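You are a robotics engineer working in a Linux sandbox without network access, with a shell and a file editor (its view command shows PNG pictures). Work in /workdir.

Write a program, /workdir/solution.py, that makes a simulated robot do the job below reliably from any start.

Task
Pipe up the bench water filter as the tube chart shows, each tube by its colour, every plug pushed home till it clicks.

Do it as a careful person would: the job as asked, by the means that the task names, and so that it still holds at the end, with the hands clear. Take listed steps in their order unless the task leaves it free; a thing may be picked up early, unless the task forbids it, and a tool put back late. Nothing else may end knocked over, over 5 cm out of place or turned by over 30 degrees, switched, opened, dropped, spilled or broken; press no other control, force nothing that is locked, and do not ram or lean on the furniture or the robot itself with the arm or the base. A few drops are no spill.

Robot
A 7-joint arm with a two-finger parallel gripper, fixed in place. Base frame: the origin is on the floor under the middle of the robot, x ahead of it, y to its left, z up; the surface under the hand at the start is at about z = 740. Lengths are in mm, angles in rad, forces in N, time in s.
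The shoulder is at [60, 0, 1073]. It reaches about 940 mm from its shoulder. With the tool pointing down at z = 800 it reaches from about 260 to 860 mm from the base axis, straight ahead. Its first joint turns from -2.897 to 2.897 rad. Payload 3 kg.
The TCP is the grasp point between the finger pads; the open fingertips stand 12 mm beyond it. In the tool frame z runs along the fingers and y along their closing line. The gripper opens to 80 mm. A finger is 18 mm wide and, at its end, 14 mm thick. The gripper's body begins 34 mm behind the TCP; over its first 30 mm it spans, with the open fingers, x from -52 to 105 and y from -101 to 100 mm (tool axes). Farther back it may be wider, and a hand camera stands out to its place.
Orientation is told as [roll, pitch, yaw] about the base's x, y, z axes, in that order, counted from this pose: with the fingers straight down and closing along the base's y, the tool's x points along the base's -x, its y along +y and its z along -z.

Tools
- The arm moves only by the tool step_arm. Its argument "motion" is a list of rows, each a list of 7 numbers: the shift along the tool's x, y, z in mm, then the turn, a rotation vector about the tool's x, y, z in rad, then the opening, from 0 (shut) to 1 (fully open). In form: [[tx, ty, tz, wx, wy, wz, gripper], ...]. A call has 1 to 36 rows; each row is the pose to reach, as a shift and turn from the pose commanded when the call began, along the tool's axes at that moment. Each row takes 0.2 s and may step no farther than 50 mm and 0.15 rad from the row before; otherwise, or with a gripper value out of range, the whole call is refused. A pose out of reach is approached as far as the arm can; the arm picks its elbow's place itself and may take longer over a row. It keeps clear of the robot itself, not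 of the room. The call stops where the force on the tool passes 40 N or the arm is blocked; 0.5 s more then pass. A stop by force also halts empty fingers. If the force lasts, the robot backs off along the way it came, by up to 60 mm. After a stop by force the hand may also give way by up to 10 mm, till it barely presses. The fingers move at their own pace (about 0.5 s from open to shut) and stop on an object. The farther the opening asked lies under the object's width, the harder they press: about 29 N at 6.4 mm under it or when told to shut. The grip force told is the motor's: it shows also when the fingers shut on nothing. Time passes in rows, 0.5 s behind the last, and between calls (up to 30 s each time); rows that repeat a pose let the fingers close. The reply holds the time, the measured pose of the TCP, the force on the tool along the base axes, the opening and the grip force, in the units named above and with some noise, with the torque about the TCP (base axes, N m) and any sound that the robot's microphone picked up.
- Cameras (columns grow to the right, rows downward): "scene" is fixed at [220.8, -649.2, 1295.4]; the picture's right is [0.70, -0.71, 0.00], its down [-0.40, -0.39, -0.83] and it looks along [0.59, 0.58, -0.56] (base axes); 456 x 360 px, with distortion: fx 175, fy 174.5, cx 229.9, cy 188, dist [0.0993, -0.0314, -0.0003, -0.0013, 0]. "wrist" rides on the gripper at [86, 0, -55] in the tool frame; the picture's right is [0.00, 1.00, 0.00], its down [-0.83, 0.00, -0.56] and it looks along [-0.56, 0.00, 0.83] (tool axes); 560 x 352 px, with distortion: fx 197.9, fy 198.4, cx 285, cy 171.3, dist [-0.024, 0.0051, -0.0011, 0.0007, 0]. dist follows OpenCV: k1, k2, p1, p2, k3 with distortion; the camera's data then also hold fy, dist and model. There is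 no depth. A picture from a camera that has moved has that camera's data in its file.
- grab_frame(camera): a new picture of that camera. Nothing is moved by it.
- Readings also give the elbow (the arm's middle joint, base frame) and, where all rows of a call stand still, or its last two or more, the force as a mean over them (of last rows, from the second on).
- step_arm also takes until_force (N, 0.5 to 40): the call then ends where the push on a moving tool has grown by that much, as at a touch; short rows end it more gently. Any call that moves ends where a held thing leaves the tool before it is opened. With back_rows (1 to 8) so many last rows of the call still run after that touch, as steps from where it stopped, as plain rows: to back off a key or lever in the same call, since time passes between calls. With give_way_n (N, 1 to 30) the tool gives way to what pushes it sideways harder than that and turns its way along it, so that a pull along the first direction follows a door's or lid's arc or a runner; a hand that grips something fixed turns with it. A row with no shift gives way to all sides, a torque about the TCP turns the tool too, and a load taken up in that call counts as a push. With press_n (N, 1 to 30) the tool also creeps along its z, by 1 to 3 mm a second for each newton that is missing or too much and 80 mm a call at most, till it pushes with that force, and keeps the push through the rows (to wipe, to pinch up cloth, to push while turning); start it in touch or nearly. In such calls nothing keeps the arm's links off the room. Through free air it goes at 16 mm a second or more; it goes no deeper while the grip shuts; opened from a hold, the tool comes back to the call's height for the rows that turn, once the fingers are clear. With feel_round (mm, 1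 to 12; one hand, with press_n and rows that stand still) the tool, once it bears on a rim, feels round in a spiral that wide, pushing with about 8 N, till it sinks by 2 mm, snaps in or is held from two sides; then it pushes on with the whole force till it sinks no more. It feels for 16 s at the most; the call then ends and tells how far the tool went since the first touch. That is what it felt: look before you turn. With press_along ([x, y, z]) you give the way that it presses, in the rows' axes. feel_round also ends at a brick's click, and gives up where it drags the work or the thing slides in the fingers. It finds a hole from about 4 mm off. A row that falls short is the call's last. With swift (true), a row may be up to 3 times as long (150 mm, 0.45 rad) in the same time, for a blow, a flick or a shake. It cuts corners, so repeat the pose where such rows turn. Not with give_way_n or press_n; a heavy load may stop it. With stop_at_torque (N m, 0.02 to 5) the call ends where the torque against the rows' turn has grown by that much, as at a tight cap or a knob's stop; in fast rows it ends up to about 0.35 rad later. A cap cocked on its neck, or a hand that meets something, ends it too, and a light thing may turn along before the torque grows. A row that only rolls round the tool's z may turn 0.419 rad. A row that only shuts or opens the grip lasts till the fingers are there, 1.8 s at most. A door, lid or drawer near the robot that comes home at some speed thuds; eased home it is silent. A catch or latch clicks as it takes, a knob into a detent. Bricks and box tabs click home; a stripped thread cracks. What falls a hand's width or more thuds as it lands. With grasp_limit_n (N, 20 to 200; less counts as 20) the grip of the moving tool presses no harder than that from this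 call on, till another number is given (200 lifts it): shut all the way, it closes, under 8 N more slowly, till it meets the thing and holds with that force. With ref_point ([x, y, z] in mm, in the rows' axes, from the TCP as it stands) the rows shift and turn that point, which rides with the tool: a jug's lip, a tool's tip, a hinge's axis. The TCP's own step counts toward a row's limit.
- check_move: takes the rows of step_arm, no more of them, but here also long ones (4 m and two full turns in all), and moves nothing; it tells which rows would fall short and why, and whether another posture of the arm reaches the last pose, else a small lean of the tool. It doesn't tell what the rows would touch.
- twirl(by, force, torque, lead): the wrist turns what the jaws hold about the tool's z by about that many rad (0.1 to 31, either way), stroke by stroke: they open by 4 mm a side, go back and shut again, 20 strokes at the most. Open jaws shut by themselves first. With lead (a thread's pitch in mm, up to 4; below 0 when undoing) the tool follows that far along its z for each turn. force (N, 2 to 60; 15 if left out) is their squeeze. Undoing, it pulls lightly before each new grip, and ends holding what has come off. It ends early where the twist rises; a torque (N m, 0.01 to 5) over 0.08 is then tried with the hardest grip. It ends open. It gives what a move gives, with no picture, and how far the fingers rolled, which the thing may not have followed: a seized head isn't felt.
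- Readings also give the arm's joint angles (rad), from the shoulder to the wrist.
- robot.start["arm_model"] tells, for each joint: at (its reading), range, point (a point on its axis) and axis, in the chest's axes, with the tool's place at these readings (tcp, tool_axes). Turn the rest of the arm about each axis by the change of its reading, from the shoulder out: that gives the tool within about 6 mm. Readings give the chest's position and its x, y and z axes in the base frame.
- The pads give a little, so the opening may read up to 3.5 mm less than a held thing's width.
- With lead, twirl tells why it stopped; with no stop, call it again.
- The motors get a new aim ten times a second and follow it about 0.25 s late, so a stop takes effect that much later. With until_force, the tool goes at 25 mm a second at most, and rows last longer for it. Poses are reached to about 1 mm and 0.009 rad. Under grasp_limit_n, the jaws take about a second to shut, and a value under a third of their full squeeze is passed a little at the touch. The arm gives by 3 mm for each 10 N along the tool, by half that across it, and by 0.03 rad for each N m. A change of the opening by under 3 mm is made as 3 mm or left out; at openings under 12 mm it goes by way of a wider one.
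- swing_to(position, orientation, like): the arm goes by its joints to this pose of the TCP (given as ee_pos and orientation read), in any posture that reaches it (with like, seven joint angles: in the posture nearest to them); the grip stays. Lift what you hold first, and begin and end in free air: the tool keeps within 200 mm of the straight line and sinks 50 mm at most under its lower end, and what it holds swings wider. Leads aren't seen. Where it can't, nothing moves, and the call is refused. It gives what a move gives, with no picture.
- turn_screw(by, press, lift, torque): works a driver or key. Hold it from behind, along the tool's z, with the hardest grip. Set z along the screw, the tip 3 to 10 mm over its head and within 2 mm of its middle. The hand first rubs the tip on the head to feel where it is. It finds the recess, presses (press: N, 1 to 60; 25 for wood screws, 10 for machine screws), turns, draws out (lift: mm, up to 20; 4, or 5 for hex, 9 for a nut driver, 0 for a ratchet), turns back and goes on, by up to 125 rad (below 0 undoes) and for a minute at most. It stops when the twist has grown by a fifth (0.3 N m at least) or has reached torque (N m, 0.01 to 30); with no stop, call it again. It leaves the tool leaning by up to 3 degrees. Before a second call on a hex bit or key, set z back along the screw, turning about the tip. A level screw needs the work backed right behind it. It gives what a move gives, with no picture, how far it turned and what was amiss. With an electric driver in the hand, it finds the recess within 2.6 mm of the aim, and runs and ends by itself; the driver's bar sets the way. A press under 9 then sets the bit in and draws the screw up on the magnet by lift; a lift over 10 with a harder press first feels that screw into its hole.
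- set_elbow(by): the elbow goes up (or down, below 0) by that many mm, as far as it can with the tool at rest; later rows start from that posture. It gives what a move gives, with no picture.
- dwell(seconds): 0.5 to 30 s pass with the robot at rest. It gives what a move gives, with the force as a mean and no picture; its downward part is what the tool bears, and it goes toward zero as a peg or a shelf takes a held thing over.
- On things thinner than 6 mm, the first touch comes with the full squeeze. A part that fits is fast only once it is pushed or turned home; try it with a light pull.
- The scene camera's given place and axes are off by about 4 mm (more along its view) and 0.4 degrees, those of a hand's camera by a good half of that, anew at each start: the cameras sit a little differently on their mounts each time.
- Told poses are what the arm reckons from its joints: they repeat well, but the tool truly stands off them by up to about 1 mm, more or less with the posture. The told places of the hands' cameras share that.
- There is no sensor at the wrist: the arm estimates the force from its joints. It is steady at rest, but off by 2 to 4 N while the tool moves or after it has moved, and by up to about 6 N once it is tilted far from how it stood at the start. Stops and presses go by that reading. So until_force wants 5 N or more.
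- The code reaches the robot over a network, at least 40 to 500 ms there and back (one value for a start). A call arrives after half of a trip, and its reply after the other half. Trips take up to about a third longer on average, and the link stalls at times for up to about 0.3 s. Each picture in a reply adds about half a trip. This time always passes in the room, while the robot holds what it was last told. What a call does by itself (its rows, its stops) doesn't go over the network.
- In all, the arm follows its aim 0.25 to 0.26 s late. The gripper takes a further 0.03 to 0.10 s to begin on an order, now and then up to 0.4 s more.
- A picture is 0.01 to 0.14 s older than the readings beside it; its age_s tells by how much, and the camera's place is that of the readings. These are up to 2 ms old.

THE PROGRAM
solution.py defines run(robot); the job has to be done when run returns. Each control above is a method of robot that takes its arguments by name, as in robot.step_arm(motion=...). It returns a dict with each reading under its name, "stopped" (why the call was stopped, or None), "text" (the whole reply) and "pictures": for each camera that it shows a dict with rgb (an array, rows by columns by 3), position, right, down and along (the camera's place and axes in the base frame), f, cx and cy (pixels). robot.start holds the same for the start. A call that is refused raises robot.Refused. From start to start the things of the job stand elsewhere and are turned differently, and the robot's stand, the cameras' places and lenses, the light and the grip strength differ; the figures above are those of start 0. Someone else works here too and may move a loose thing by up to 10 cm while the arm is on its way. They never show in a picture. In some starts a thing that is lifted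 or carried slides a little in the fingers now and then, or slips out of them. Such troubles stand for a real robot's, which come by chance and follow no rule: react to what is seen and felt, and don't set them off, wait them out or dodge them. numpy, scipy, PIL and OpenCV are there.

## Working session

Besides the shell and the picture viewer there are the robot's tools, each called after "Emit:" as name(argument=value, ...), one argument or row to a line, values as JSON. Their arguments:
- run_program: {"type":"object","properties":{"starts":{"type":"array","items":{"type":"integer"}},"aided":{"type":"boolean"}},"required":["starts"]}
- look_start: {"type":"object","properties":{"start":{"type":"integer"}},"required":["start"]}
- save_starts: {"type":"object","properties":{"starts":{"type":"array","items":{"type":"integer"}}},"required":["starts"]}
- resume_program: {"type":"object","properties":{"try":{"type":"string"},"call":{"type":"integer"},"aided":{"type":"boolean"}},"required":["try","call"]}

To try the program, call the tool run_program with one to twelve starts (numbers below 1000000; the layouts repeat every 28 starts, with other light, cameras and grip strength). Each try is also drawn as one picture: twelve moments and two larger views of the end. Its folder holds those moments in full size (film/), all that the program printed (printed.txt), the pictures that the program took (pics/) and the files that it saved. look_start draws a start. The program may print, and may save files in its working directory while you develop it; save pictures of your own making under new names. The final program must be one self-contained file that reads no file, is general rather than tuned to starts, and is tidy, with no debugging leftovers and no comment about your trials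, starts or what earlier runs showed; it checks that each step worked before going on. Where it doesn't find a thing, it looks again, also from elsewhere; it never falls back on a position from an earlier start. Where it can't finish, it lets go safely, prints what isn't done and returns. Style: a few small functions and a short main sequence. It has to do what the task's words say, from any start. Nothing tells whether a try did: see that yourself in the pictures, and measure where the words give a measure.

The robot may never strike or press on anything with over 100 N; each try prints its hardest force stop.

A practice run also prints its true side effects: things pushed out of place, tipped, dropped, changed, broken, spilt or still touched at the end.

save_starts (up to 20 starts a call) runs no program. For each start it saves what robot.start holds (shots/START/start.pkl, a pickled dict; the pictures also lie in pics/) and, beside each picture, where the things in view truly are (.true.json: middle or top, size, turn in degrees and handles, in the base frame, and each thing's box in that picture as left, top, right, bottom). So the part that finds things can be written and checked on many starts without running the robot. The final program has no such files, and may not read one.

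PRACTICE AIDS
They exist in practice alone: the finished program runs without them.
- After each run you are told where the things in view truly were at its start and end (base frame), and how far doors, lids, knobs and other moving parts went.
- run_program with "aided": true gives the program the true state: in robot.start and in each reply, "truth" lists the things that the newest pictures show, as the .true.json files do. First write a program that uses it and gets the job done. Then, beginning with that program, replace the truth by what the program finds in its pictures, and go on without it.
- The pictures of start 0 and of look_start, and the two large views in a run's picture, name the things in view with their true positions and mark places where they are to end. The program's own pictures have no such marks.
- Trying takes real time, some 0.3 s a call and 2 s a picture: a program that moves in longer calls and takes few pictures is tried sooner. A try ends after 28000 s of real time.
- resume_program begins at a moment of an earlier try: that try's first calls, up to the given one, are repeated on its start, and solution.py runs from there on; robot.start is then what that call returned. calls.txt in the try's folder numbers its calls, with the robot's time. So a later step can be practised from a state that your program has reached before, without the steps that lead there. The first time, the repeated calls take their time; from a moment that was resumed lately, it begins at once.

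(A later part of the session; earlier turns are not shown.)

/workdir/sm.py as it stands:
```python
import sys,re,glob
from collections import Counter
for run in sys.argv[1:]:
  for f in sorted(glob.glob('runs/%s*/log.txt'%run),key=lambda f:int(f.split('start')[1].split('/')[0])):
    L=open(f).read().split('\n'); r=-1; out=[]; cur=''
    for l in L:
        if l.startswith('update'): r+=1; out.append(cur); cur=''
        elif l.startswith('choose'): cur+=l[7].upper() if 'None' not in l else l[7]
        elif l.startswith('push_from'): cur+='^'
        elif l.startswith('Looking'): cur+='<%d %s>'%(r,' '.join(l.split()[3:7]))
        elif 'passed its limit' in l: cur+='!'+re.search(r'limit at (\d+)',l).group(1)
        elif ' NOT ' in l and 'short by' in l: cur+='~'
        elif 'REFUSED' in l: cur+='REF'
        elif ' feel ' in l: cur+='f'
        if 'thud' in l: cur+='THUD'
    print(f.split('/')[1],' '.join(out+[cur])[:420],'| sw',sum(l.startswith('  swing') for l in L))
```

Emit:
run_program(
  starts=[81,28,30,31,32,33,34,35,36,37,38,40],
  aided=true,
)

```text
start 81: the program ran to its end; ended at 695 s after 293 calls; force stops 0; side effects: none; picture: runs/034_start81/film.png
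truly, at the start (base frame, mm): red tube middle [240.0, 266.0, 744.0]; red tube plug middle [195.0, 365.0, 748.0], turned -6.0 degrees; red tube plug middle [305.0, 354.0, 748.0], turned -6.0 degrees; yellow tube middle [371.0, 137.0, 744.0]; yellow tube plug middle [403.0, 240.0, 748.0], turned -46.0 degrees; yellow tube plug middle [467.0, 175.0, 748.0], turned -37.0 degrees; green tube middle [412.0, 165.0, 746.0]; green tube plug middle [515.0, 224.0, 748.0], turned -89.0 degrees; green tube plug middle [495.0, 81.0, 749.0], turned -105.0 degrees; blue tube middle [569.0, 21.0, 744.0]; blue tube plug middle [647.0, 98.0, 748.0], turned -76.0 degrees; blue tube plug middle [675.0, -9.0, 748.0], turned -76.0 degrees
truly, at the end (base frame, mm): red tube middle [367.0, 315.0, 773.0]; red tube plug middle [368.0, 439.0, 780.0], turned -45.0 degrees; red tube plug middle [491.0, 317.0, 780.0], turned -45.0 degrees; yellow tube middle [407.0, 273.0, 770.0]; yellow tube plug middle [413.0, 395.0, 780.0], turned -45.0 degrees; yellow tube plug middle [529.0, 279.0, 780.0], turned -45.0 degrees; green tube middle [447.0, 234.0, 767.0]; green tube plug middle [451.0, 356.0, 780.0], turned -44.0 degrees; green tube plug middle [568.0, 239.0, 780.0], turned -45.0 degrees; blue tube middle [562.0, 111.0, 770.0]; blue tube plug middle [607.0, 201.0, 780.0], turned -45.0 degrees; blue tube plug middle [651.0, 156.0, 780.0], turned -44.0 degrees
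All eight plugs have clicked home. | setbacks 0 shifts 4 behind 0

start 28: the program ran to its end; ended at 630 s after 301 calls; force stops 0; side effects: none; picture: runs/034_start28/film.png
truly, at the start (base frame, mm): red tube middle [405.0, 173.0, 746.0]; red tube plug middle [486.0, 243.0, 748.0], turned -80.0 degrees; red tube plug middle [508.0, 144.0, 749.0], turned -75.0 degrees; yellow tube middle [485.0, 123.0, 744.0]; yellow tube plug middle [579.0, 179.0, 748.0], turned -89.0 degrees; yellow tube plug middle [580.0, 69.0, 748.0], turned -89.0 degrees; green tube middle [415.0, -6.0, 744.0]; green tube plug middle [523.0, 15.0, 748.0], turned -109.0 degrees; green tube plug middle [487.0, -89.0, 748.0], turned -109.0 degrees; blue tube middle [419.0, -336.0, 744.0]; blue tube plug middle [491.0, -253.0, 748.0], turned -71.0 degrees; blue tube plug middle [526.0, -358.0, 748.0], turned -71.0 degrees
truly, at the end (base frame, mm): red tube middle [532.0, 63.0, 773.0]; red tube plug middle [621.0, 150.0, 780.0], turned -90.0 degrees; red tube plug middle [621.0, -23.0, 780.0], turned -90.0 degrees; yellow tube middle [531.0, 5.0, 770.0]; yellow tube plug middle [621.0, 87.0, 780.0], turned -90.0 degrees; yellow tube plug middle [621.0, -77.0, 780.0], turned -90.0 degrees; green tube middle [532.0, -50.0, 768.0]; green tube plug middle [621.0, 33.0, 780.0], turned -90.0 degrees; green tube plug middle [621.0, -133.0, 780.0], turned -90.0 degrees; blue tube middle [526.0, -218.0, 768.0]; blue tube plug middle [621.0, -187.0, 780.0], turned -91.0 degrees; blue tube plug middle [621.0, -250.0, 780.0], turned -90.0 degrees
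All eight plugs have clicked home. | setbacks 2 shifts 2 behind 0

start 30: the program ran to its end; ended at 515 s after 251 calls; force stops 0; side effects: none; picture: runs/034_start30/film.png
truly, at the start (base frame, mm): red tube middle [295.0, 273.0, 746.0]; red tube plug middle [392.0, 314.0, 749.0], turned -36.0 degrees; yellow tube middle [367.0, 303.0, 744.0]; yellow tube plug middle [424.0, 396.0, 748.0], turned -61.0 degrees; yellow tube plug middle [477.0, 300.0, 748.0], turned -61.0 degrees; green tube middle [492.0, 120.0, 744.0]; green tube plug middle [495.0, 230.0, 748.0], turned -32.0 degrees; green tube plug middle [589.0, 173.0, 748.0], turned -31.0 degrees; blue tube middle [623.0, 27.0, 744.0]; blue tube plug middle [648.0, 133.0, 748.0], turned -43.0 degrees; blue tube plug middle [728.0, 58.0, 748.0], turned -43.0 degrees
truly, at the end (base frame, mm): red tube middle [402.0, 350.0, 772.0]; red tube plug middle [404.0, 474.0, 780.0], turned -45.0 degrees; red tube plug middle [526.0, 352.0, 780.0], turned -46.0 degrees; yellow tube middle [443.0, 308.0, 770.0]; yellow tube plug middle [448.0, 430.0, 780.0], turned -45.0 degrees; yellow tube plug middle [564.0, 314.0, 780.0], turned -45.0 degrees; green tube middle [482.0, 270.0, 768.0]; green tube plug middle [487.0, 392.0, 780.0], turned -45.0 degrees; green tube plug middle [604.0, 274.0, 780.0], turned -45.0 degrees; blue tube middle [597.0, 147.0, 770.0]; blue tube plug middle [642.0, 236.0, 780.0], turned -46.0 degrees; blue tube plug middle [686.0, 192.0, 780.0], turned -45.0 degrees
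All eight plugs have clicked home. | setbacks 0 shifts 2 behind 0

start 31: the program ran to its end; ended at 619 s after 287 calls; force stops 0; side effects: none; picture: runs/034_start31/film.png
truly, at the start (base frame, mm): red tube middle [305.0, 414.0, 745.0]; red tube plug middle [359.0, 513.0, 748.0], turned -58.0 degrees; red tube plug middle [416.0, 405.0, 749.0], turned -65.0 degrees; yellow tube middle [427.0, 378.0, 744.0]; yellow tube plug middle [420.0, 487.0, 748.0], turned -27.0 degrees; yellow tube plug middle [519.0, 438.0, 748.0], turned -27.0 degrees; green tube middle [541.0, 254.0, 744.0]; green tube plug middle [554.0, 362.0, 748.0], turned -37.0 degrees; green tube plug middle [642.0, 296.0, 748.0], turned -37.0 degrees; blue tube middle [613.0, 135.0, 744.0]; blue tube plug middle [662.0, 233.0, 748.0], turned -56.0 degrees; blue tube plug middle [722.0, 142.0, 748.0], turned -56.0 degrees
truly, at the end (base frame, mm): red tube middle [438.0, 457.0, 773.0]; red tube plug middle [439.0, 581.0, 780.0], turned -45.0 degrees; red tube plug middle [561.0, 458.0, 780.0], turned -45.0 degrees; yellow tube middle [478.0, 415.0, 770.0]; yellow tube plug middle [484.0, 536.0, 780.0], turned -45.0 degrees; yellow tube plug middle [599.0, 420.0, 780.0], turned -45.0 degrees; green tube middle [517.0, 376.0, 767.0]; green tube plug middle [522.0, 498.0, 780.0], turned -45.0 degrees; green tube plug middle [639.0, 381.0, 780.0], turned -46.0 degrees; blue tube middle [632.0, 253.0, 769.0]; blue tube plug middle [677.0, 342.0, 780.0], turned -45.0 degrees; blue tube plug middle [722.0, 298.0, 780.0], turned -45.0 degrees
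All eight plugs have clicked home. | setbacks 0 shifts 4 behind 0

start 32: the program ran to its end; ended at 639 s after 302 calls; force stops 0; side effects: none; picture: runs/034_start32/film.png
truly, at the start (base frame, mm): red tube middle [260.0, 319.0, 744.0]; red tube plug middle [308.0, 417.0, 748.0], turned -56.0 degrees; red tube plug middle [369.0, 325.0, 748.0], turned -56.0 degrees; yellow tube middle [507.0, 139.0, 746.0]; yellow tube plug middle [492.0, 238.0, 748.0], turned -23.0 degrees; yellow tube plug middle [568.0, 223.0, 748.0], turned -6.0 degrees; green tube middle [510.0, 116.0, 744.0]; green tube plug middle [545.0, 225.0, 748.0], turned -46.0 degrees; green tube plug middle [616.0, 133.0, 748.0], turned -49.0 degrees; blue tube middle [606.0, -10.0, 744.0]; blue tube plug middle [628.0, 97.0, 748.0], turned -42.0 degrees; blue tube plug middle [710.0, 24.0, 748.0], turned -42.0 degrees
truly, at the end (base frame, mm): red tube middle [438.0, 315.0, 772.0]; red tube plug middle [439.0, 439.0, 780.0], turned -45.0 degrees; red tube plug middle [561.0, 317.0, 780.0], turned -45.0 degrees; yellow tube middle [478.0, 273.0, 769.0]; yellow tube plug middle [484.0, 394.0, 780.0], turned -44.0 degrees; yellow tube plug middle [599.0, 279.0, 780.0], turned -45.0 degrees; green tube middle [517.0, 235.0, 767.0]; green tube plug middle [522.0, 356.0, 780.0], turned -44.0 degrees; green tube plug middle [639.0, 239.0, 780.0], turned -46.0 degrees; blue tube middle [632.0, 111.0, 770.0]; blue tube plug middle [677.0, 201.0, 780.0], turned -45.0 degrees; blue tube plug middle [722.0, 156.0, 780.0], turned -44.0 degrees
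All eight plugs have clicked home. | setbacks 1 shifts 3 behind 1

start 33: the program ran to its end; ended at 578 s after 294 calls; force stops 0; side effects: none; picture: runs/034_start33/film.png
truly, at the start (base frame, mm): red tube middle [152.0, 485.0, 744.0]; red tube plug middle [222.0, 569.0, 748.0], turned -70.0 degrees; red tube plug middle [259.0, 466.0, 748.0], turned -70.0 degrees; yellow tube middle [305.0, 265.0, 744.0]; yellow tube plug middle [406.0, 309.0, 748.0], turned -36.0 degrees; green tube middle [386.0, 128.0, 744.0]; green tube plug middle [393.0, 238.0, 748.0], turned -34.0 degrees; green tube plug middle [484.0, 176.0, 748.0], turned -34.0 degrees; blue tube middle [651.0, 120.0, 747.0]; blue tube plug middle [732.0, 195.0, 748.0], turned -78.0 degrees; blue tube plug middle [754.0, 87.0, 748.0], turned -78.0 degrees
truly, at the end (base frame, mm): red tube middle [332.0, 350.0, 771.0]; red tube plug middle [333.0, 474.0, 780.0], turned -45.0 degrees; red tube plug middle [455.0, 352.0, 780.0], turned -45.0 degrees; yellow tube middle [372.0, 308.0, 769.0]; yellow tube plug middle [378.0, 430.0, 780.0], turned -44.0 degrees; yellow tube plug middle [493.0, 314.0, 780.0], turned -46.0 degrees; green tube middle [411.0, 270.0, 766.0]; green tube plug middle [416.0, 391.0, 780.0], turned -44.0 degrees; green tube plug middle [533.0, 274.0, 780.0], turned -46.0 degrees; blue tube middle [527.0, 145.0, 772.0]; blue tube plug middle [571.0, 236.0, 780.0], turned -45.0 degrees; blue tube plug middle [616.0, 191.0, 780.0], turned -44.0 degrees
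All eight plugs have clicked home. | setbacks 0 shifts 4 behind 0

start 34: the program ran to its end; ended at 751 s after 362 calls; force stops 0; side effects: none; picture: runs/034_start34/film.png
truly, at the start (base frame, mm): red tube middle [191.0, 491.0, 744.0]; red tube plug middle [274.0, 562.0, 748.0], turned -80.0 degrees; red tube plug middle [293.0, 453.0, 748.0], turned -80.0 degrees; yellow tube middle [328.0, 381.0, 744.0]; yellow tube plug middle [347.0, 489.0, 748.0], turned -40.0 degrees; yellow tube plug middle [431.0, 417.0, 748.0], turned -40.0 degrees; green tube middle [418.0, 283.0, 744.0]; green tube plug middle [460.0, 384.0, 748.0], turned -53.0 degrees; green tube plug middle [527.0, 296.0, 748.0], turned -52.0 degrees; blue tube middle [451.0, 117.0, 742.0]; blue tube plug middle [496.0, 217.0, 748.0], turned -55.0 degrees; blue tube plug middle [560.0, 127.0, 748.0], turned -55.0 degrees
truly, at the end (base frame, mm): red tube middle [402.0, 421.0, 772.0]; red tube plug middle [404.0, 545.0, 780.0], turned -45.0 degrees; red tube plug middle [526.0, 423.0, 780.0], turned -45.0 degrees; yellow tube middle [442.0, 380.0, 770.0]; yellow tube plug middle [448.0, 501.0, 780.0], turned -45.0 degrees; yellow tube plug middle [564.0, 385.0, 780.0], turned -46.0 degrees; green tube middle [482.0, 341.0, 767.0]; green tube plug middle [486.0, 462.0, 780.0], turned -44.0 degrees; green tube plug middle [603.0, 345.0, 780.0], turned -46.0 degrees; blue tube middle [591.0, 222.0, 775.0]; blue tube plug middle [687.0, 262.0, 780.0], turned 135.0 degrees; blue tube plug middle [642.0, 307.0, 780.0], turned 135.0 degrees
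All eight plugs have clicked home. | setbacks 2 shifts 6 behind 0

start 35: the program ran to its end; ended at 778 s after 359 calls; force stops 0; side effects: none; picture: runs/034_start35/film.png
truly, at the start (base frame, mm): red tube middle [167.0, 404.0, 744.0]; red tube plug middle [221.0, 499.0, 748.0], turned -60.0 degrees; red tube plug middle [276.0, 403.0, 748.0], turned -60.0 degrees; yellow tube middle [363.0, 230.0, 748.0]; yellow tube plug middle [437.0, 314.0, 748.0], turned -72.0 degrees; yellow tube plug middle [472.0, 194.0, 748.0], turned -79.0 degrees; green tube middle [349.0, 227.0, 744.0]; green tube plug middle [386.0, 330.0, 748.0], turned -49.0 degrees; green tube plug middle [457.0, 246.0, 748.0], turned -50.0 degrees; blue tube middle [595.0, 33.0, 744.0]; blue tube plug middle [594.0, 143.0, 748.0], turned -30.0 degrees; blue tube plug middle [690.0, 88.0, 748.0], turned -30.0 degrees
truly, at the end (base frame, mm): red tube middle [367.0, 386.0, 772.0]; red tube plug middle [368.0, 510.0, 780.0], turned -45.0 degrees; red tube plug middle [491.0, 388.0, 780.0], turned -45.0 degrees; yellow tube middle [408.0, 343.0, 770.0]; yellow tube plug middle [413.0, 465.0, 780.0], turned -45.0 degrees; yellow tube plug middle [529.0, 349.0, 780.0], turned -45.0 degrees; green tube middle [446.0, 306.0, 768.0]; green tube plug middle [451.0, 427.0, 780.0], turned -45.0 degrees; green tube plug middle [568.0, 310.0, 780.0], turned -45.0 degrees; blue tube middle [562.0, 183.0, 769.0]; blue tube plug middle [607.0, 272.0, 780.0], turned -45.0 degrees; blue tube plug middle [651.0, 227.0, 780.0], turned -45.0 degrees
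All eight plugs have clicked home. | setbacks 4 shifts 8 behind 0

start 36: the program ran to its end; ended at 596 s after 294 calls; force stops 0; side effects: none; picture: runs/034_start36/film.png
truly, at the start (base frame, mm): red tube middle [156.0, 310.0, 744.0]; red tube plug middle [191.0, 414.0, 748.0], turned -50.0 degrees; red tube plug middle [268.0, 323.0, 748.0], turned -55.0 degrees; yellow tube middle [210.0, 392.0, 744.0]; yellow tube plug middle [278.0, 478.0, 748.0], turned -69.0 degrees; yellow tube plug middle [318.0, 376.0, 748.0], turned -68.0 degrees; green tube middle [373.0, 212.0, 746.0]; green tube plug middle [391.0, 317.0, 748.0], turned -42.0 degrees; green tube plug middle [475.0, 254.0, 748.0], turned -39.0 degrees; blue tube middle [435.0, 186.0, 744.0]; blue tube plug middle [472.0, 289.0, 748.0], turned -50.0 degrees; blue tube plug middle [543.0, 204.0, 748.0], turned -50.0 degrees
truly, at the end (base frame, mm): red tube middle [296.0, 386.0, 771.0]; red tube plug middle [298.0, 510.0, 780.0], turned -45.0 degrees; red tube plug middle [420.0, 387.0, 780.0], turned -45.0 degrees; yellow tube middle [336.0, 344.0, 769.0]; yellow tube plug middle [342.0, 465.0, 780.0], turned -45.0 degrees; yellow tube plug middle [458.0, 349.0, 780.0], turned -46.0 degrees; green tube middle [376.0, 305.0, 767.0]; green tube plug middle [380.0, 427.0, 780.0], turned -45.0 degrees; green tube plug middle [498.0, 310.0, 780.0], turned -45.0 degrees; blue tube middle [491.0, 183.0, 769.0]; blue tube plug middle [536.0, 272.0, 780.0], turned -45.0 degrees; blue tube plug middle [581.0, 227.0, 780.0], turned -45.0 degrees
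All eight plugs have clicked home. | setbacks 1 shifts 3 behind 0

start 37: the program ran to its end; ended at 684 s after 303 calls; force stops 0; side effects: none; picture: runs/034_start37/film.png
truly, at the start (base frame, mm): red tube middle [260.0, 360.0, 746.0]; red tube plug middle [309.0, 453.0, 748.0], turned -57.0 degrees; red tube plug middle [362.0, 381.0, 749.0], turned -48.0 degrees; yellow tube middle [341.0, 317.0, 744.0]; yellow tube plug middle [344.0, 426.0, 748.0], turned -32.0 degrees; yellow tube plug middle [437.0, 368.0, 748.0], turned -32.0 degrees; green tube middle [397.0, 207.0, 744.0]; green tube plug middle [464.0, 294.0, 748.0], turned -68.0 degrees; green tube plug middle [506.0, 192.0, 748.0], turned -67.0 degrees; blue tube middle [632.0, 34.0, 744.0]; blue tube plug middle [588.0, 134.0, 748.0], turned -7.0 degrees; blue tube plug middle [698.0, 121.0, 748.0], turned -7.0 degrees
truly, at the end (base frame, mm): red tube middle [367.0, 386.0, 773.0]; red tube plug middle [368.0, 510.0, 780.0], turned -46.0 degrees; red tube plug middle [491.0, 388.0, 780.0], turned -45.0 degrees; yellow tube middle [407.0, 344.0, 770.0]; yellow tube plug middle [413.0, 465.0, 780.0], turned -45.0 degrees; yellow tube plug middle [529.0, 349.0, 780.0], turned -45.0 degrees; green tube middle [446.0, 305.0, 767.0]; green tube plug middle [451.0, 427.0, 780.0], turned -45.0 degrees; green tube plug middle [568.0, 310.0, 780.0], turned -45.0 degrees; blue tube middle [562.0, 182.0, 770.0]; blue tube plug middle [607.0, 272.0, 780.0], turned -45.0 degrees; blue tube plug middle [651.0, 227.0, 780.0], turned -44.0 degrees
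All eight plugs have clicked home. | setbacks 0 shifts 4 behind 1

start 38: the program ran to its end; ended at 566 s after 273 calls; force stops 0; side effects: none; picture: runs/034_start38/film.png
truly, at the start (base frame, mm): red tube middle [270.0, 370.0, 746.0]; red tube plug middle [333.0, 452.0, 748.0], turned -68.0 degrees; red tube plug middle [371.0, 382.0, 748.0], turned -52.0 degrees; yellow tube middle [339.0, 347.0, 744.0]; yellow tube plug middle [394.0, 443.0, 748.0], turned -61.0 degrees; yellow tube plug middle [450.0, 346.0, 748.0], turned -60.0 degrees; green tube middle [422.0, 178.0, 744.0]; green tube plug middle [474.0, 275.0, 748.0], turned -58.0 degrees; green tube plug middle [532.0, 181.0, 748.0], turned -58.0 degrees; blue tube middle [571.0, 115.0, 744.0]; blue tube plug middle [617.0, 215.0, 748.0], turned -55.0 degrees; blue tube plug middle [680.0, 125.0, 748.0], turned -55.0 degrees
truly, at the end (base frame, mm): red tube middle [367.0, 386.0, 772.0]; red tube plug middle [368.0, 510.0, 780.0], turned -46.0 degrees; red tube plug middle [491.0, 388.0, 780.0], turned -45.0 degrees; yellow tube middle [407.0, 344.0, 770.0]; yellow tube plug middle [413.0, 465.0, 780.0], turned -45.0 degrees; yellow tube plug middle [529.0, 349.0, 780.0], turned -45.0 degrees; green tube middle [446.0, 305.0, 768.0]; green tube plug middle [451.0, 427.0, 780.0], turned -44.0 degrees; green tube plug middle [568.0, 310.0, 780.0], turned -46.0 degrees; blue tube middle [561.0, 183.0, 769.0]; blue tube plug middle [606.0, 272.0, 780.0], turned -46.0 degrees; blue tube plug middle [651.0, 227.0, 780.0], turned -45.0 degrees
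All eight plugs have clicked home. | setbacks 0 shifts 3 behind 0

start 40: the program ran to its end; ended at 586 s after 288 calls; force stops 0; side effects: none; picture: runs/034_start40/film.png
truly, at the start (base frame, mm): red tube middle [259.0, 407.0, 744.0]; red tube plug middle [320.0, 497.0, 748.0], turned -64.0 degrees; red tube plug middle [368.0, 398.0, 748.0], turned -64.0 degrees; yellow tube middle [467.0, 150.0, 746.0]; yellow tube plug middle [493.0, 252.0, 748.0], turned -46.0 degrees; yellow tube plug middle [563.0, 193.0, 748.0], turned -36.0 degrees; green tube middle [520.0, 91.0, 744.0]; green tube plug middle [525.0, 202.0, 748.0], turned -32.0 degrees; green tube plug middle [616.0, 141.0, 748.0], turned -32.0 degrees; blue tube middle [762.0, -15.0, 744.0]; blue tube plug middle [729.0, 89.0, 748.0], turned -13.0 degrees; blue tube plug middle [836.0, 65.0, 748.0], turned -12.0 degrees
truly, at the end (base frame, mm): red tube middle [438.0, 315.0, 772.0]; red tube plug middle [439.0, 439.0, 780.0], turned -45.0 degrees; red tube plug middle [561.0, 317.0, 780.0], turned -45.0 degrees; yellow tube middle [478.0, 273.0, 770.0]; yellow tube plug middle [484.0, 395.0, 780.0], turned -45.0 degrees; yellow tube plug middle [599.0, 279.0, 780.0], turned -45.0 degrees; green tube middle [517.0, 235.0, 768.0]; green tube plug middle [522.0, 356.0, 780.0], turned -44.0 degrees; green tube plug middle [639.0, 239.0, 780.0], turned -45.0 degrees; blue tube middle [632.0, 112.0, 769.0]; blue tube plug middle [677.0, 201.0, 780.0], turned -45.0 degrees; blue tube plug middle [722.0, 156.0, 780.0], turned -45.0 degrees
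All eight plugs have clicked home. | setbacks 1 shifts 4 behind 0
```

```bash
cd /workdir && python sm.py 034 && wc -l src/*.py && cat build.sh
```

```text
034_start28  g G G r Y Y<5 plug has slid in> Y R R B B<10 plug has slid in> Bf  | sw 17
034_start30  r y G Gf Y Y R Rf Bf B  | sw 10
034_start31  r r y y G G Yf Yf R R Bf B  | sw 5
034_start32  r r y G^ G<4 plug has slid in> G Y Y R R Bf B  | sw 12
034_start33 ~~ r r y G G Y Yf R R b B B  | sw 14
034_start34  r y y b b Gf Gf Yf Yf R<9 plug slipped out or> R<10 plug slipped out or> R Rf b B Bf  | sw 7
034_start35  r y y g<3 fingers did not get> g<4 fingers did not get> g<5 fingers did not get> g<6 fingers did not get> g Gf Gf Yf Yf Rf Rf Bf Bf  | sw 13
034_start36 ~ r y G G Y Yf R<6 plug slipped out or> R R b B B  | sw 15
034_start37  r r y y Gf Gf Yf Y Rf Rf^ Bf Bf  | sw 11
034_start38  r y G Gf Yf Y Rf R b B Bf  | sw 11
034_start40  r r<1 fingers did not get> y G G Y Y R Rf b B Bf  | sw 11
034_start81 ~ r g G G y Yf Y Rf R b Bf B  | sw 12
  338 src/act.py
   82 src/bench.py
   96 src/dev.py
   29 src/exp1.py
  280 src/plan.py
  222 src/see.py
 1047 total
cd /workdir; cat src/see.py src/bench.py src/plan.py src/act.py ${1-src/dev.py} > solution.py; python -m pyflakes solution.py 2>/dev/null; python -c "import solution"
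```

```bash
cd /workdir && cat src/see.py src/bench.py
```

```text
import copy
from collections import Counter
from contextlib import suppress

import cv2
import numpy as np
from scipy.optimize import least_squares
from scipy.spatial.transform import Rotation

UP = np.array([0.0, 0.0, 1.0])
TABLE_Z, TABLE_EDGE_X = 740.0, -260.0
PORT_Y = np.array([200.0, 137, 83, 27, -27, -83, -137, -200])
PORT_Z = 40.0
PLUG_RADIUS = 8.0
PLUG_BODY = [(-7, 5.7), (0, 8.2), (23, 8.2)]
PLUG_TUBE = [(-41, 3.2), (-7, 3.2)]
PLUG_SHOULDER, PLUG_TIP = 23.0, 39.0
TUBE_STEP, TUBE_STEPS, TUBE_SPAN = 8.0, 38, 125.0
HUES = {"red": (1.08, 0.03), "yellow": (0.15, 1.2), "green": (-0.9, 0.5), "blue": (-0.58, -0.76)}


def ramp(value, low, high):
    return np.clip((value - low) / (high - low), 0, 1)


def points(x, y, z):
    return np.stack(np.broadcast_arrays(x, y, z), -1).astype(float)


def wrapped(angle, period=2 * np.pi):
    return (angle + period / 2) % period - period / 2


def turn_about_z(angle):
    return Rotation.from_euler("z", angle).as_matrix()


def colour_maps(rgb):
    """How fully each pixel shows each tube colour, from 0 to 1, whatever the light."""
    chroma = -np.diff(np.log(rgb.astype(np.float32) + 6), axis=2)
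    plain = np.linalg.norm(chroma - (0.08, 0.22), axis=2) < 0.2
    chroma -= np.median(chroma[plain], axis=0)
    maps = {}
    for colour, (p, q) in HUES.items():
        along = chroma @ np.float32([p, q]) / (p * p + q * q)
        across = chroma @ np.float32([-q, p]) / (p * p + q * q)
        maps[colour] = ramp(along, 0.12, 0.75) * ramp(abs(across) / np.maximum(along, 0.1), 0.75, 0.4)
    return maps


class View:
    """A wrist picture with the place of its camera."""

    def __init__(self, picture):
        self.rgb = picture["rgb"]
        self.maps = colour_maps(self.rgb)
        self.covers = {name: cv2.dilate(np.max([self.maps[other] for other in HUES if other != name], 0), np.ones((3, 3))) for name in HUES}
        self.grey = self.rgb.astype(np.float32).mean(2)
        self.white = np.log(self.rgb.min(2).astype(np.float32) + 6)
        self.position = np.array(picture["position"], float)
        self.axes = np.array([picture[name] for name in ("right", "down", "along")], float)
        self.focal = np.array([picture["f"], picture.get("fy", picture["f"])])
        self.centre = np.array([picture["cx"], picture["cy"]])
        self.dist = picture.get("dist", np.zeros(5))
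        self.last_row = 222

    def placed(self, bench, mount):
        """The same picture in the frame bench = (x, y, z, yaw), with the camera's mounting error taken out."""
        view, axes = copy.copy(self), turn_about_z(bench[3])
        view.position = (self.position + mount[:3] @ self.axes - bench[:3]) @ axes
        view.axes = Rotation.from_rotvec(mount[3:]).as_matrix() @ self.axes @ axes
        return view

    def project(self, spots):
        local = (spots - self.position) @ self.axes.T
        depth = np.maximum(local[..., 2], 0.4 * np.hypot(local[..., 0], local[..., 1]))
        x, y = local[..., 0] / depth, local[..., 1] / depth
        k1, k2, p1, p2, k3 = self.dist
        r2 = x * x + y * y
        radial = 1 + r2 * (k1 + r2 * (k2 + r2 * k3))
        bent = [x * radial + 2 * p1 * x * y + p2 * (r2 + 2 * x * x), y * radial + 2 * p2 * x * y + p1 * (r2 + 2 * y * y)]
        return np.stack(bent, -1) * self.focal + self.centre

    def sample(self, image, spots):
        """The image at these places; NaN where they are out of view or behind the hand."""
        pixels = self.project(spots).astype(np.float32).reshape(-1, spots.shape[-2], 2)
        seen = cv2.remap(image[:self.last_row], pixels, None, cv2.INTER_LINEAR, borderValue=np.nan)
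        return seen.reshape(spots.shape[:-1])


def plug_axes(plug):
    """Columns: forward, left and up of a plug (x, y, z, yaw, pitch)."""
    return Rotation.from_euler("ZY", [plug[3], -plug[4]]).as_matrix()


def rings(profile):
    angles = np.linspace(0, 2 * np.pi, 12, endpoint=False)
    return np.vstack([points(s, r * np.cos(angles), r * np.sin(angles)) for s, r in profile])


BODY, TUBE = rings(PLUG_BODY), rings(PLUG_TUBE)


def outline_distance(view, plug, part, pixels):
    """How far each pixel lies outside the outline of a convex part of the plug."""
    corners = view.project(plug[:3] + part @ plug_axes(plug).T)
    hull = corners[cv2.convexHull(corners.astype(np.float32), returnPoints=False)[:, 0]]
    edges = np.roll(hull, -1, 0) - hull
    normals = edges[:, ::-1] * (1, -1) / np.linalg.norm(edges, axis=1, keepdims=True)
    return (pixels @ normals.T - (hull * normals).sum(1)).max(1)


def fit_plug(views, colour, guess, spread):
    """Lay the plug's outline on its colour in all views. Gives its pose and the share of it that disagrees."""
    patches = []
    for view in views:
        middle = view.project(guess[:3])
        scale = view.focal[0] / ((guess[:3] - view.position) @ view.axes[2])
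        reach = np.arange(-int(45 * scale), int(45 * scale) + 1)
        pixels = np.stack(np.meshgrid(reach, reach), -1).reshape(-1, 2) + middle.astype(int)
        pixels = pixels[((pixels >= 0) & (pixels < (view.rgb.shape[1], view.last_row))).all(1)]
        pixels = pixels[outline_distance(view, guess, BODY, pixels) < 7 * scale + 1]
        if len(pixels) > 30:
            where = pixels[:, 1], pixels[:, 0]
            patches.append((view, pixels, view.maps[colour][where], ramp(view.covers[colour][where], 0.5, 0.1)))
    if not patches:
        return guess, 1.0

    def drawn(view, plug, pixels):
        gap = np.minimum(*[outline_distance(view, plug, part, pixels) for part in (BODY, TUBE)])
        return 0.5 - 0.5 * np.tanh(gap / 1.2)

    def misfit(plug):
        errors = [(drawn(view, plug, pixels) - seen) * weight for view, pixels, seen, weight in patches]
        change = np.r_[(plug - guess)[:3] @ turn_about_z(guess[3]), (plug - guess)[3:]]
        return np.concatenate(errors + [change / spread])

    fit = least_squares(misfit, guess, x_scale=[1, 1, 1, 0.07, 0.07], ftol=1e-3, max_nfev=20)
    area = sum((drawn(view, fit.x, pixels) * weight).sum() for view, pixels, _, weight in patches)
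    return fit.x, 2 * fit.cost / (area + 1)


def plug_template(yaw, step):
    """Weights for a plan view: colour on the body and the tube, none round them, a pale stem ahead."""
    span = np.arange(-40, 40.1, step)
    s = span[:, None] * np.cos(yaw) + span[None, :] * np.sin(yaw)
    t = abs(-span[:, None] * np.sin(yaw) + span[None, :] * np.cos(yaw))

    def band(s0, s1, t0, t1):
        weight = ramp(np.minimum(s - s0, s1 - s), -step / 2, step / 2) * ramp(np.minimum(t - t0, t1 - t), -step / 2, step / 2)
        return (weight / weight.sum()).astype(np.float32)

    colour = (band(0, 22, 3, 7) + band(-18, 22, -9, 3)) / 2 - (band(-2, 24, 10, 15) + band(26, 36, -9, 9) + band(-20, -8, 6, 12)) / 3
    return colour, band(27, 36, -9, 2) - band(27, 36, 5, 9)


def blend(views, images, colour, spots, unknown):
    """The mean of the images at these places, over the views in which no tube of another colour hides them."""
    total, weights = 0.1 * unknown, 0.1
    for view, image in zip(views, images):
        weight = np.nan_to_num(ramp(view.sample(view.covers[colour], spots), 0.6, 0.2))
        total, weights = total + weight * np.nan_to_num(view.sample(image, spots)), weights + weight
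    return (total / weights).astype(np.float32)


def find_plugs(views, colour, step=2.0):
    """(pose, is it sure) for what looks like a plug of this colour on the table, the likeliest first."""
    xs, ys = np.arange(TABLE_EDGE_X - 30, 110, step), np.arange(-520, 520, step)
    spots = points(xs[:, None], ys[None, :], PLUG_RADIUS)
    shown = blend(views, [view.maps[colour] for view in views], colour, spots, 0.3)
    white = blend(views, [view.white for view in views], colour, spots, np.median(views[0].white))
    yaws = np.radians(np.arange(-180, 180, 10))
    scores = []
    for yaw in yaws:
        body, stem = plug_template(yaw, step)
        scores.append(cv2.filter2D(shown, -1, body) + np.clip(cv2.filter2D(white, -1, stem), 0, 0.25))
    best, heading = np.max(scores, 0), np.argmax(scores, 0)
    found = []
    for _ in range(4):
        i, j = np.unravel_index(best.argmax(), best.shape)
        if best[i, j] < 0.45:
            break
        guess = np.r_[spots[i, j], yaws[heading[i, j]], 0]
        plug, error = fit_plug(views, colour, guess, np.array([5, 5, 2, 0.3, 0.1]))
        if plug[2] < PLUG_RADIUS + 1.2 and -0.05 < plug[4] < 0.1:
            plug[4] = 0
        in_port = plug[0] > -45 and abs(plug[1]) < 230 and plug[2] > 25
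        if not in_port and all(np.linalg.norm(plug[:3] - other[:3]) > 14 for other, sure in found if sure):
            found.append((plug, error < 0.08 and best[i, j] > 0.65))
        best[np.linalg.norm(spots - spots[i, j], axis=2) < 12] = 0
    return found


def home_pose(port):
    return np.array([-PLUG_SHOULDER, PORT_Y[port], PORT_Z, 0, 0])


def plug_in_port(views, colour, port):
    """How far the plug that stands in a port is short of home; None if the port shows none."""
    shown = blend(views, [view.maps[colour] for view in views], colour, points(np.arange(-30, -14), PORT_Y[port], PORT_Z), 0.5)
    if shown.mean() < 0.45:
        return None
    plug, _ = fit_plug(views, colour, home_pose(port), np.array([5, 1, 1, 0.03, 0.03]))
    return -PLUG_SHOULDER - plug[0]


def trace_tube(views, colour, plug, beam=150):
    """Follow the tube back from a plug; gives rows (x, y, z, heading towards the plug)."""
    images = [cv2.GaussianBlur(ramp(view.maps[colour], 0.05, 0.7), (0, 0), 1.3) for view in views]
    turns, climbs = (grid.ravel() for grid in np.meshgrid(np.radians([-24, -12, -5, 0, 5, 12, 24]), [-2.0, 0, 2.0]))
    paths, scores = np.r_[plug[:3] - 8 * plug_axes(plug)[:, 0], plug[3]][None, None], np.zeros(1)
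    for _ in range(TUBE_STEPS):
        headings = paths[:, -1, 3:] + turns
        spots = paths[:, -1:, :3] + points(-TUBE_STEP * np.cos(headings), -TUBE_STEP * np.sin(headings), climbs)
        gains = blend(views, images, colour, spots, 0.25) - 0.8 * turns ** 2 - 0.01 * climbs ** 2
        gains -= (spots[..., 2] < 2) & (spots[..., 0] > TABLE_EDGE_X)
        totals, ends = (scores[:, None] + gains).ravel(), np.dstack([spots, headings]).reshape(-1, 4)
        order = np.argsort(-totals)
        distinct = np.unique(np.round(ends[order] / (2, 2, 2, 0.15)), axis=0, return_index=True)[1]
        kept = order[np.sort(distinct)[:beam]]
        paths, scores = np.concatenate([paths[kept // len(turns)], ends[kept, None]], 1), totals[kept]
    return paths[0]


def rough_bench(view, step=5.0):
    """The filter's frame (x, y, z, yaw), roughly, from its blue, white and black cartridges; None if unseen."""
    xs, ys = np.arange(-200, 1100, step), np.arange(-900, 900, step)
    spots = points(xs[:, None], ys[None, :], TABLE_Z + 55)
    light = view.grey / np.percentile(view.grey[:view.last_row], 65)
    plain = ramp(np.ptp(view.rgb, axis=2) / (view.rgb.max(2) + 5.0), 0.34, 0.24)
    images = view.maps["blue"], plain * ramp(light, 0.62, 0.42), plain * ramp(light, 0.85, 1.15)
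    layers = [np.nan_to_num(view.sample(image.astype(np.float32), spots)) for image in images]
    span = np.arange(-54, 55) * step
    best, bench = 0.6, None
    for yaw in np.radians(np.arange(-100, 101, 3)):
        x, y, _ = np.moveaxis(points(span[:, None], span[None, :], 0) @ turn_about_z(yaw), -1, 0)

        def box(x0, x1, middle, half):
            inside = (x > x0) & (x < x1) & (abs(y - middle) < half)
            return inside / inside.sum()

        blue, black, white = (box(80, 185, middle, 20) for middle in (-110, 110, 0))
        kernels = (blue - box(10, 60, -110, 40) - box(80, 185, -50, 15) - box(80, 185, -170, 15),
                   black - box(20, 60, 110, 40) - (box(80, 140, 170, 15) + white) / 2,
                   0.65 * white + (box(25, 60, 0, 220) - box(-80, -40, 0, 220) - box(85, 140, 0, 130)) / 2)
        matches = [np.clip(cv2.filter2D(layer, -1, kernel, borderType=0), 0, 1) for layer, kernel in zip(layers, kernels)]
        score = np.cbrt(np.prod(matches, 0))
        i, j = np.unravel_index(score.argmax(), score.shape)
        if score[i, j] > best:
            best, bench = score[i, j], np.array([xs[i], ys[j], TABLE_Z, yaw])
    return bench


def find_ports(view, window):
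    """(port's place, pixel) for each empty port that is seen within so many mm of where it is expected."""
    span = np.arange(-14, 14.1, 0.5)
    radius = np.hypot(span[:, None], span[None, :])
    template = cv2.GaussianBlur(np.select([radius < 3.6, radius < 9.5], [0.15, 0.55], 1).astype(np.float32), (0, 0), 2)
    span = np.arange(-14 - window, 14.1 + window, 0.5)
    found = []
    for port in points(0, PORT_Y, PORT_Z):
        patch = view.sample(view.grey, port + points(0, span[:, None], span[None, :]))
        if np.isnan(patch).mean() > 0.2:
            continue
        match = cv2.matchTemplate(np.nan_to_num(patch, nan=np.nanmedian(patch)), template, cv2.TM_CCOEFF_NORMED)
        if match.max() > 0.8:
            peak = np.clip(match - (match.max() - 0.06), 0, None)
            y, z = (np.indices(peak.shape) * peak).sum((1, 2)) / peak.sum() * 0.5 - window
            found.append((port, view.project(port + (0, y, z))))
    return found


def fit_bench(pictures, bench, mount, window):
    """Fit the filter's frame and the camera's mounting error to the ports; also tells how many ports agree."""
    sightings = [(picture, *seen) for picture in pictures for seen in find_ports(picture.placed(bench, mount), window)]

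    def misfit(x):
        errors = [(picture.placed(x[:4], x[4:]).project(port) - pixel) / 0.3 for picture, port, pixel in sightings]
        return np.concatenate(errors + [x[2:3] - TABLE_Z, x[4:7] / 2, x[7:] / 0.004])

    fit = least_squares(misfit, np.r_[bench, mount], loss="soft_l1", x_scale=[1, 1, 1, 0.003] + [1] * 3 + [0.003] * 3)
    return fit.x[:4], fit.x[4:], int((np.hypot(*fit.fun[:-7].reshape(-1, 2).T) < 4).sum())


def read_chart(view):
    """The colour for each port from left to right, by lines scanned across the chart's eight leads; or None."""
    names = list(HUES)
    thin = np.array([cv2.morphologyEx(cv2.blur(view.maps[name], (2, 3)), cv2.MORPH_TOPHAT, np.ones((1, 13))) for name in names])
    labels = np.where(thin.max(0) > 0.17, thin.argmax(0), -1)
    columns = np.arange(labels.shape[1])[::-1]
    votes = Counter()
    for slope in np.arange(-0.3, 0.31, 0.03):
        for row in range(20, 300):
            rows = np.clip(row + slope * (columns - view.centre[0]), 0, labels.shape[0] - 1).astype(int)
            line = labels[rows, columns]
            starts = np.r_[0, np.flatnonzero(np.diff(line)) + 1]
            runs = np.c_[line[starts], starts, np.diff(np.r_[starts, len(line)])]
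            runs = runs[(runs[:, 0] >= 0) & (runs[:, 2] >= 2)]
            for first in range(len(runs) - 7):
                leads, gaps = runs[first:first + 8, 0], np.diff(runs[first:first + 8, 1])
                if (np.bincount(leads, minlength=4) == 2).all() and gaps.max() < 2 * gaps.min():
                    votes[tuple(leads)] += 1
    ranked = votes.most_common(2) + [((), 0)] * 2
    return [names[k] for k in ranked[0][0]] if ranked[0][1] >= 10 + 3 * ranked[1][1] else None
```

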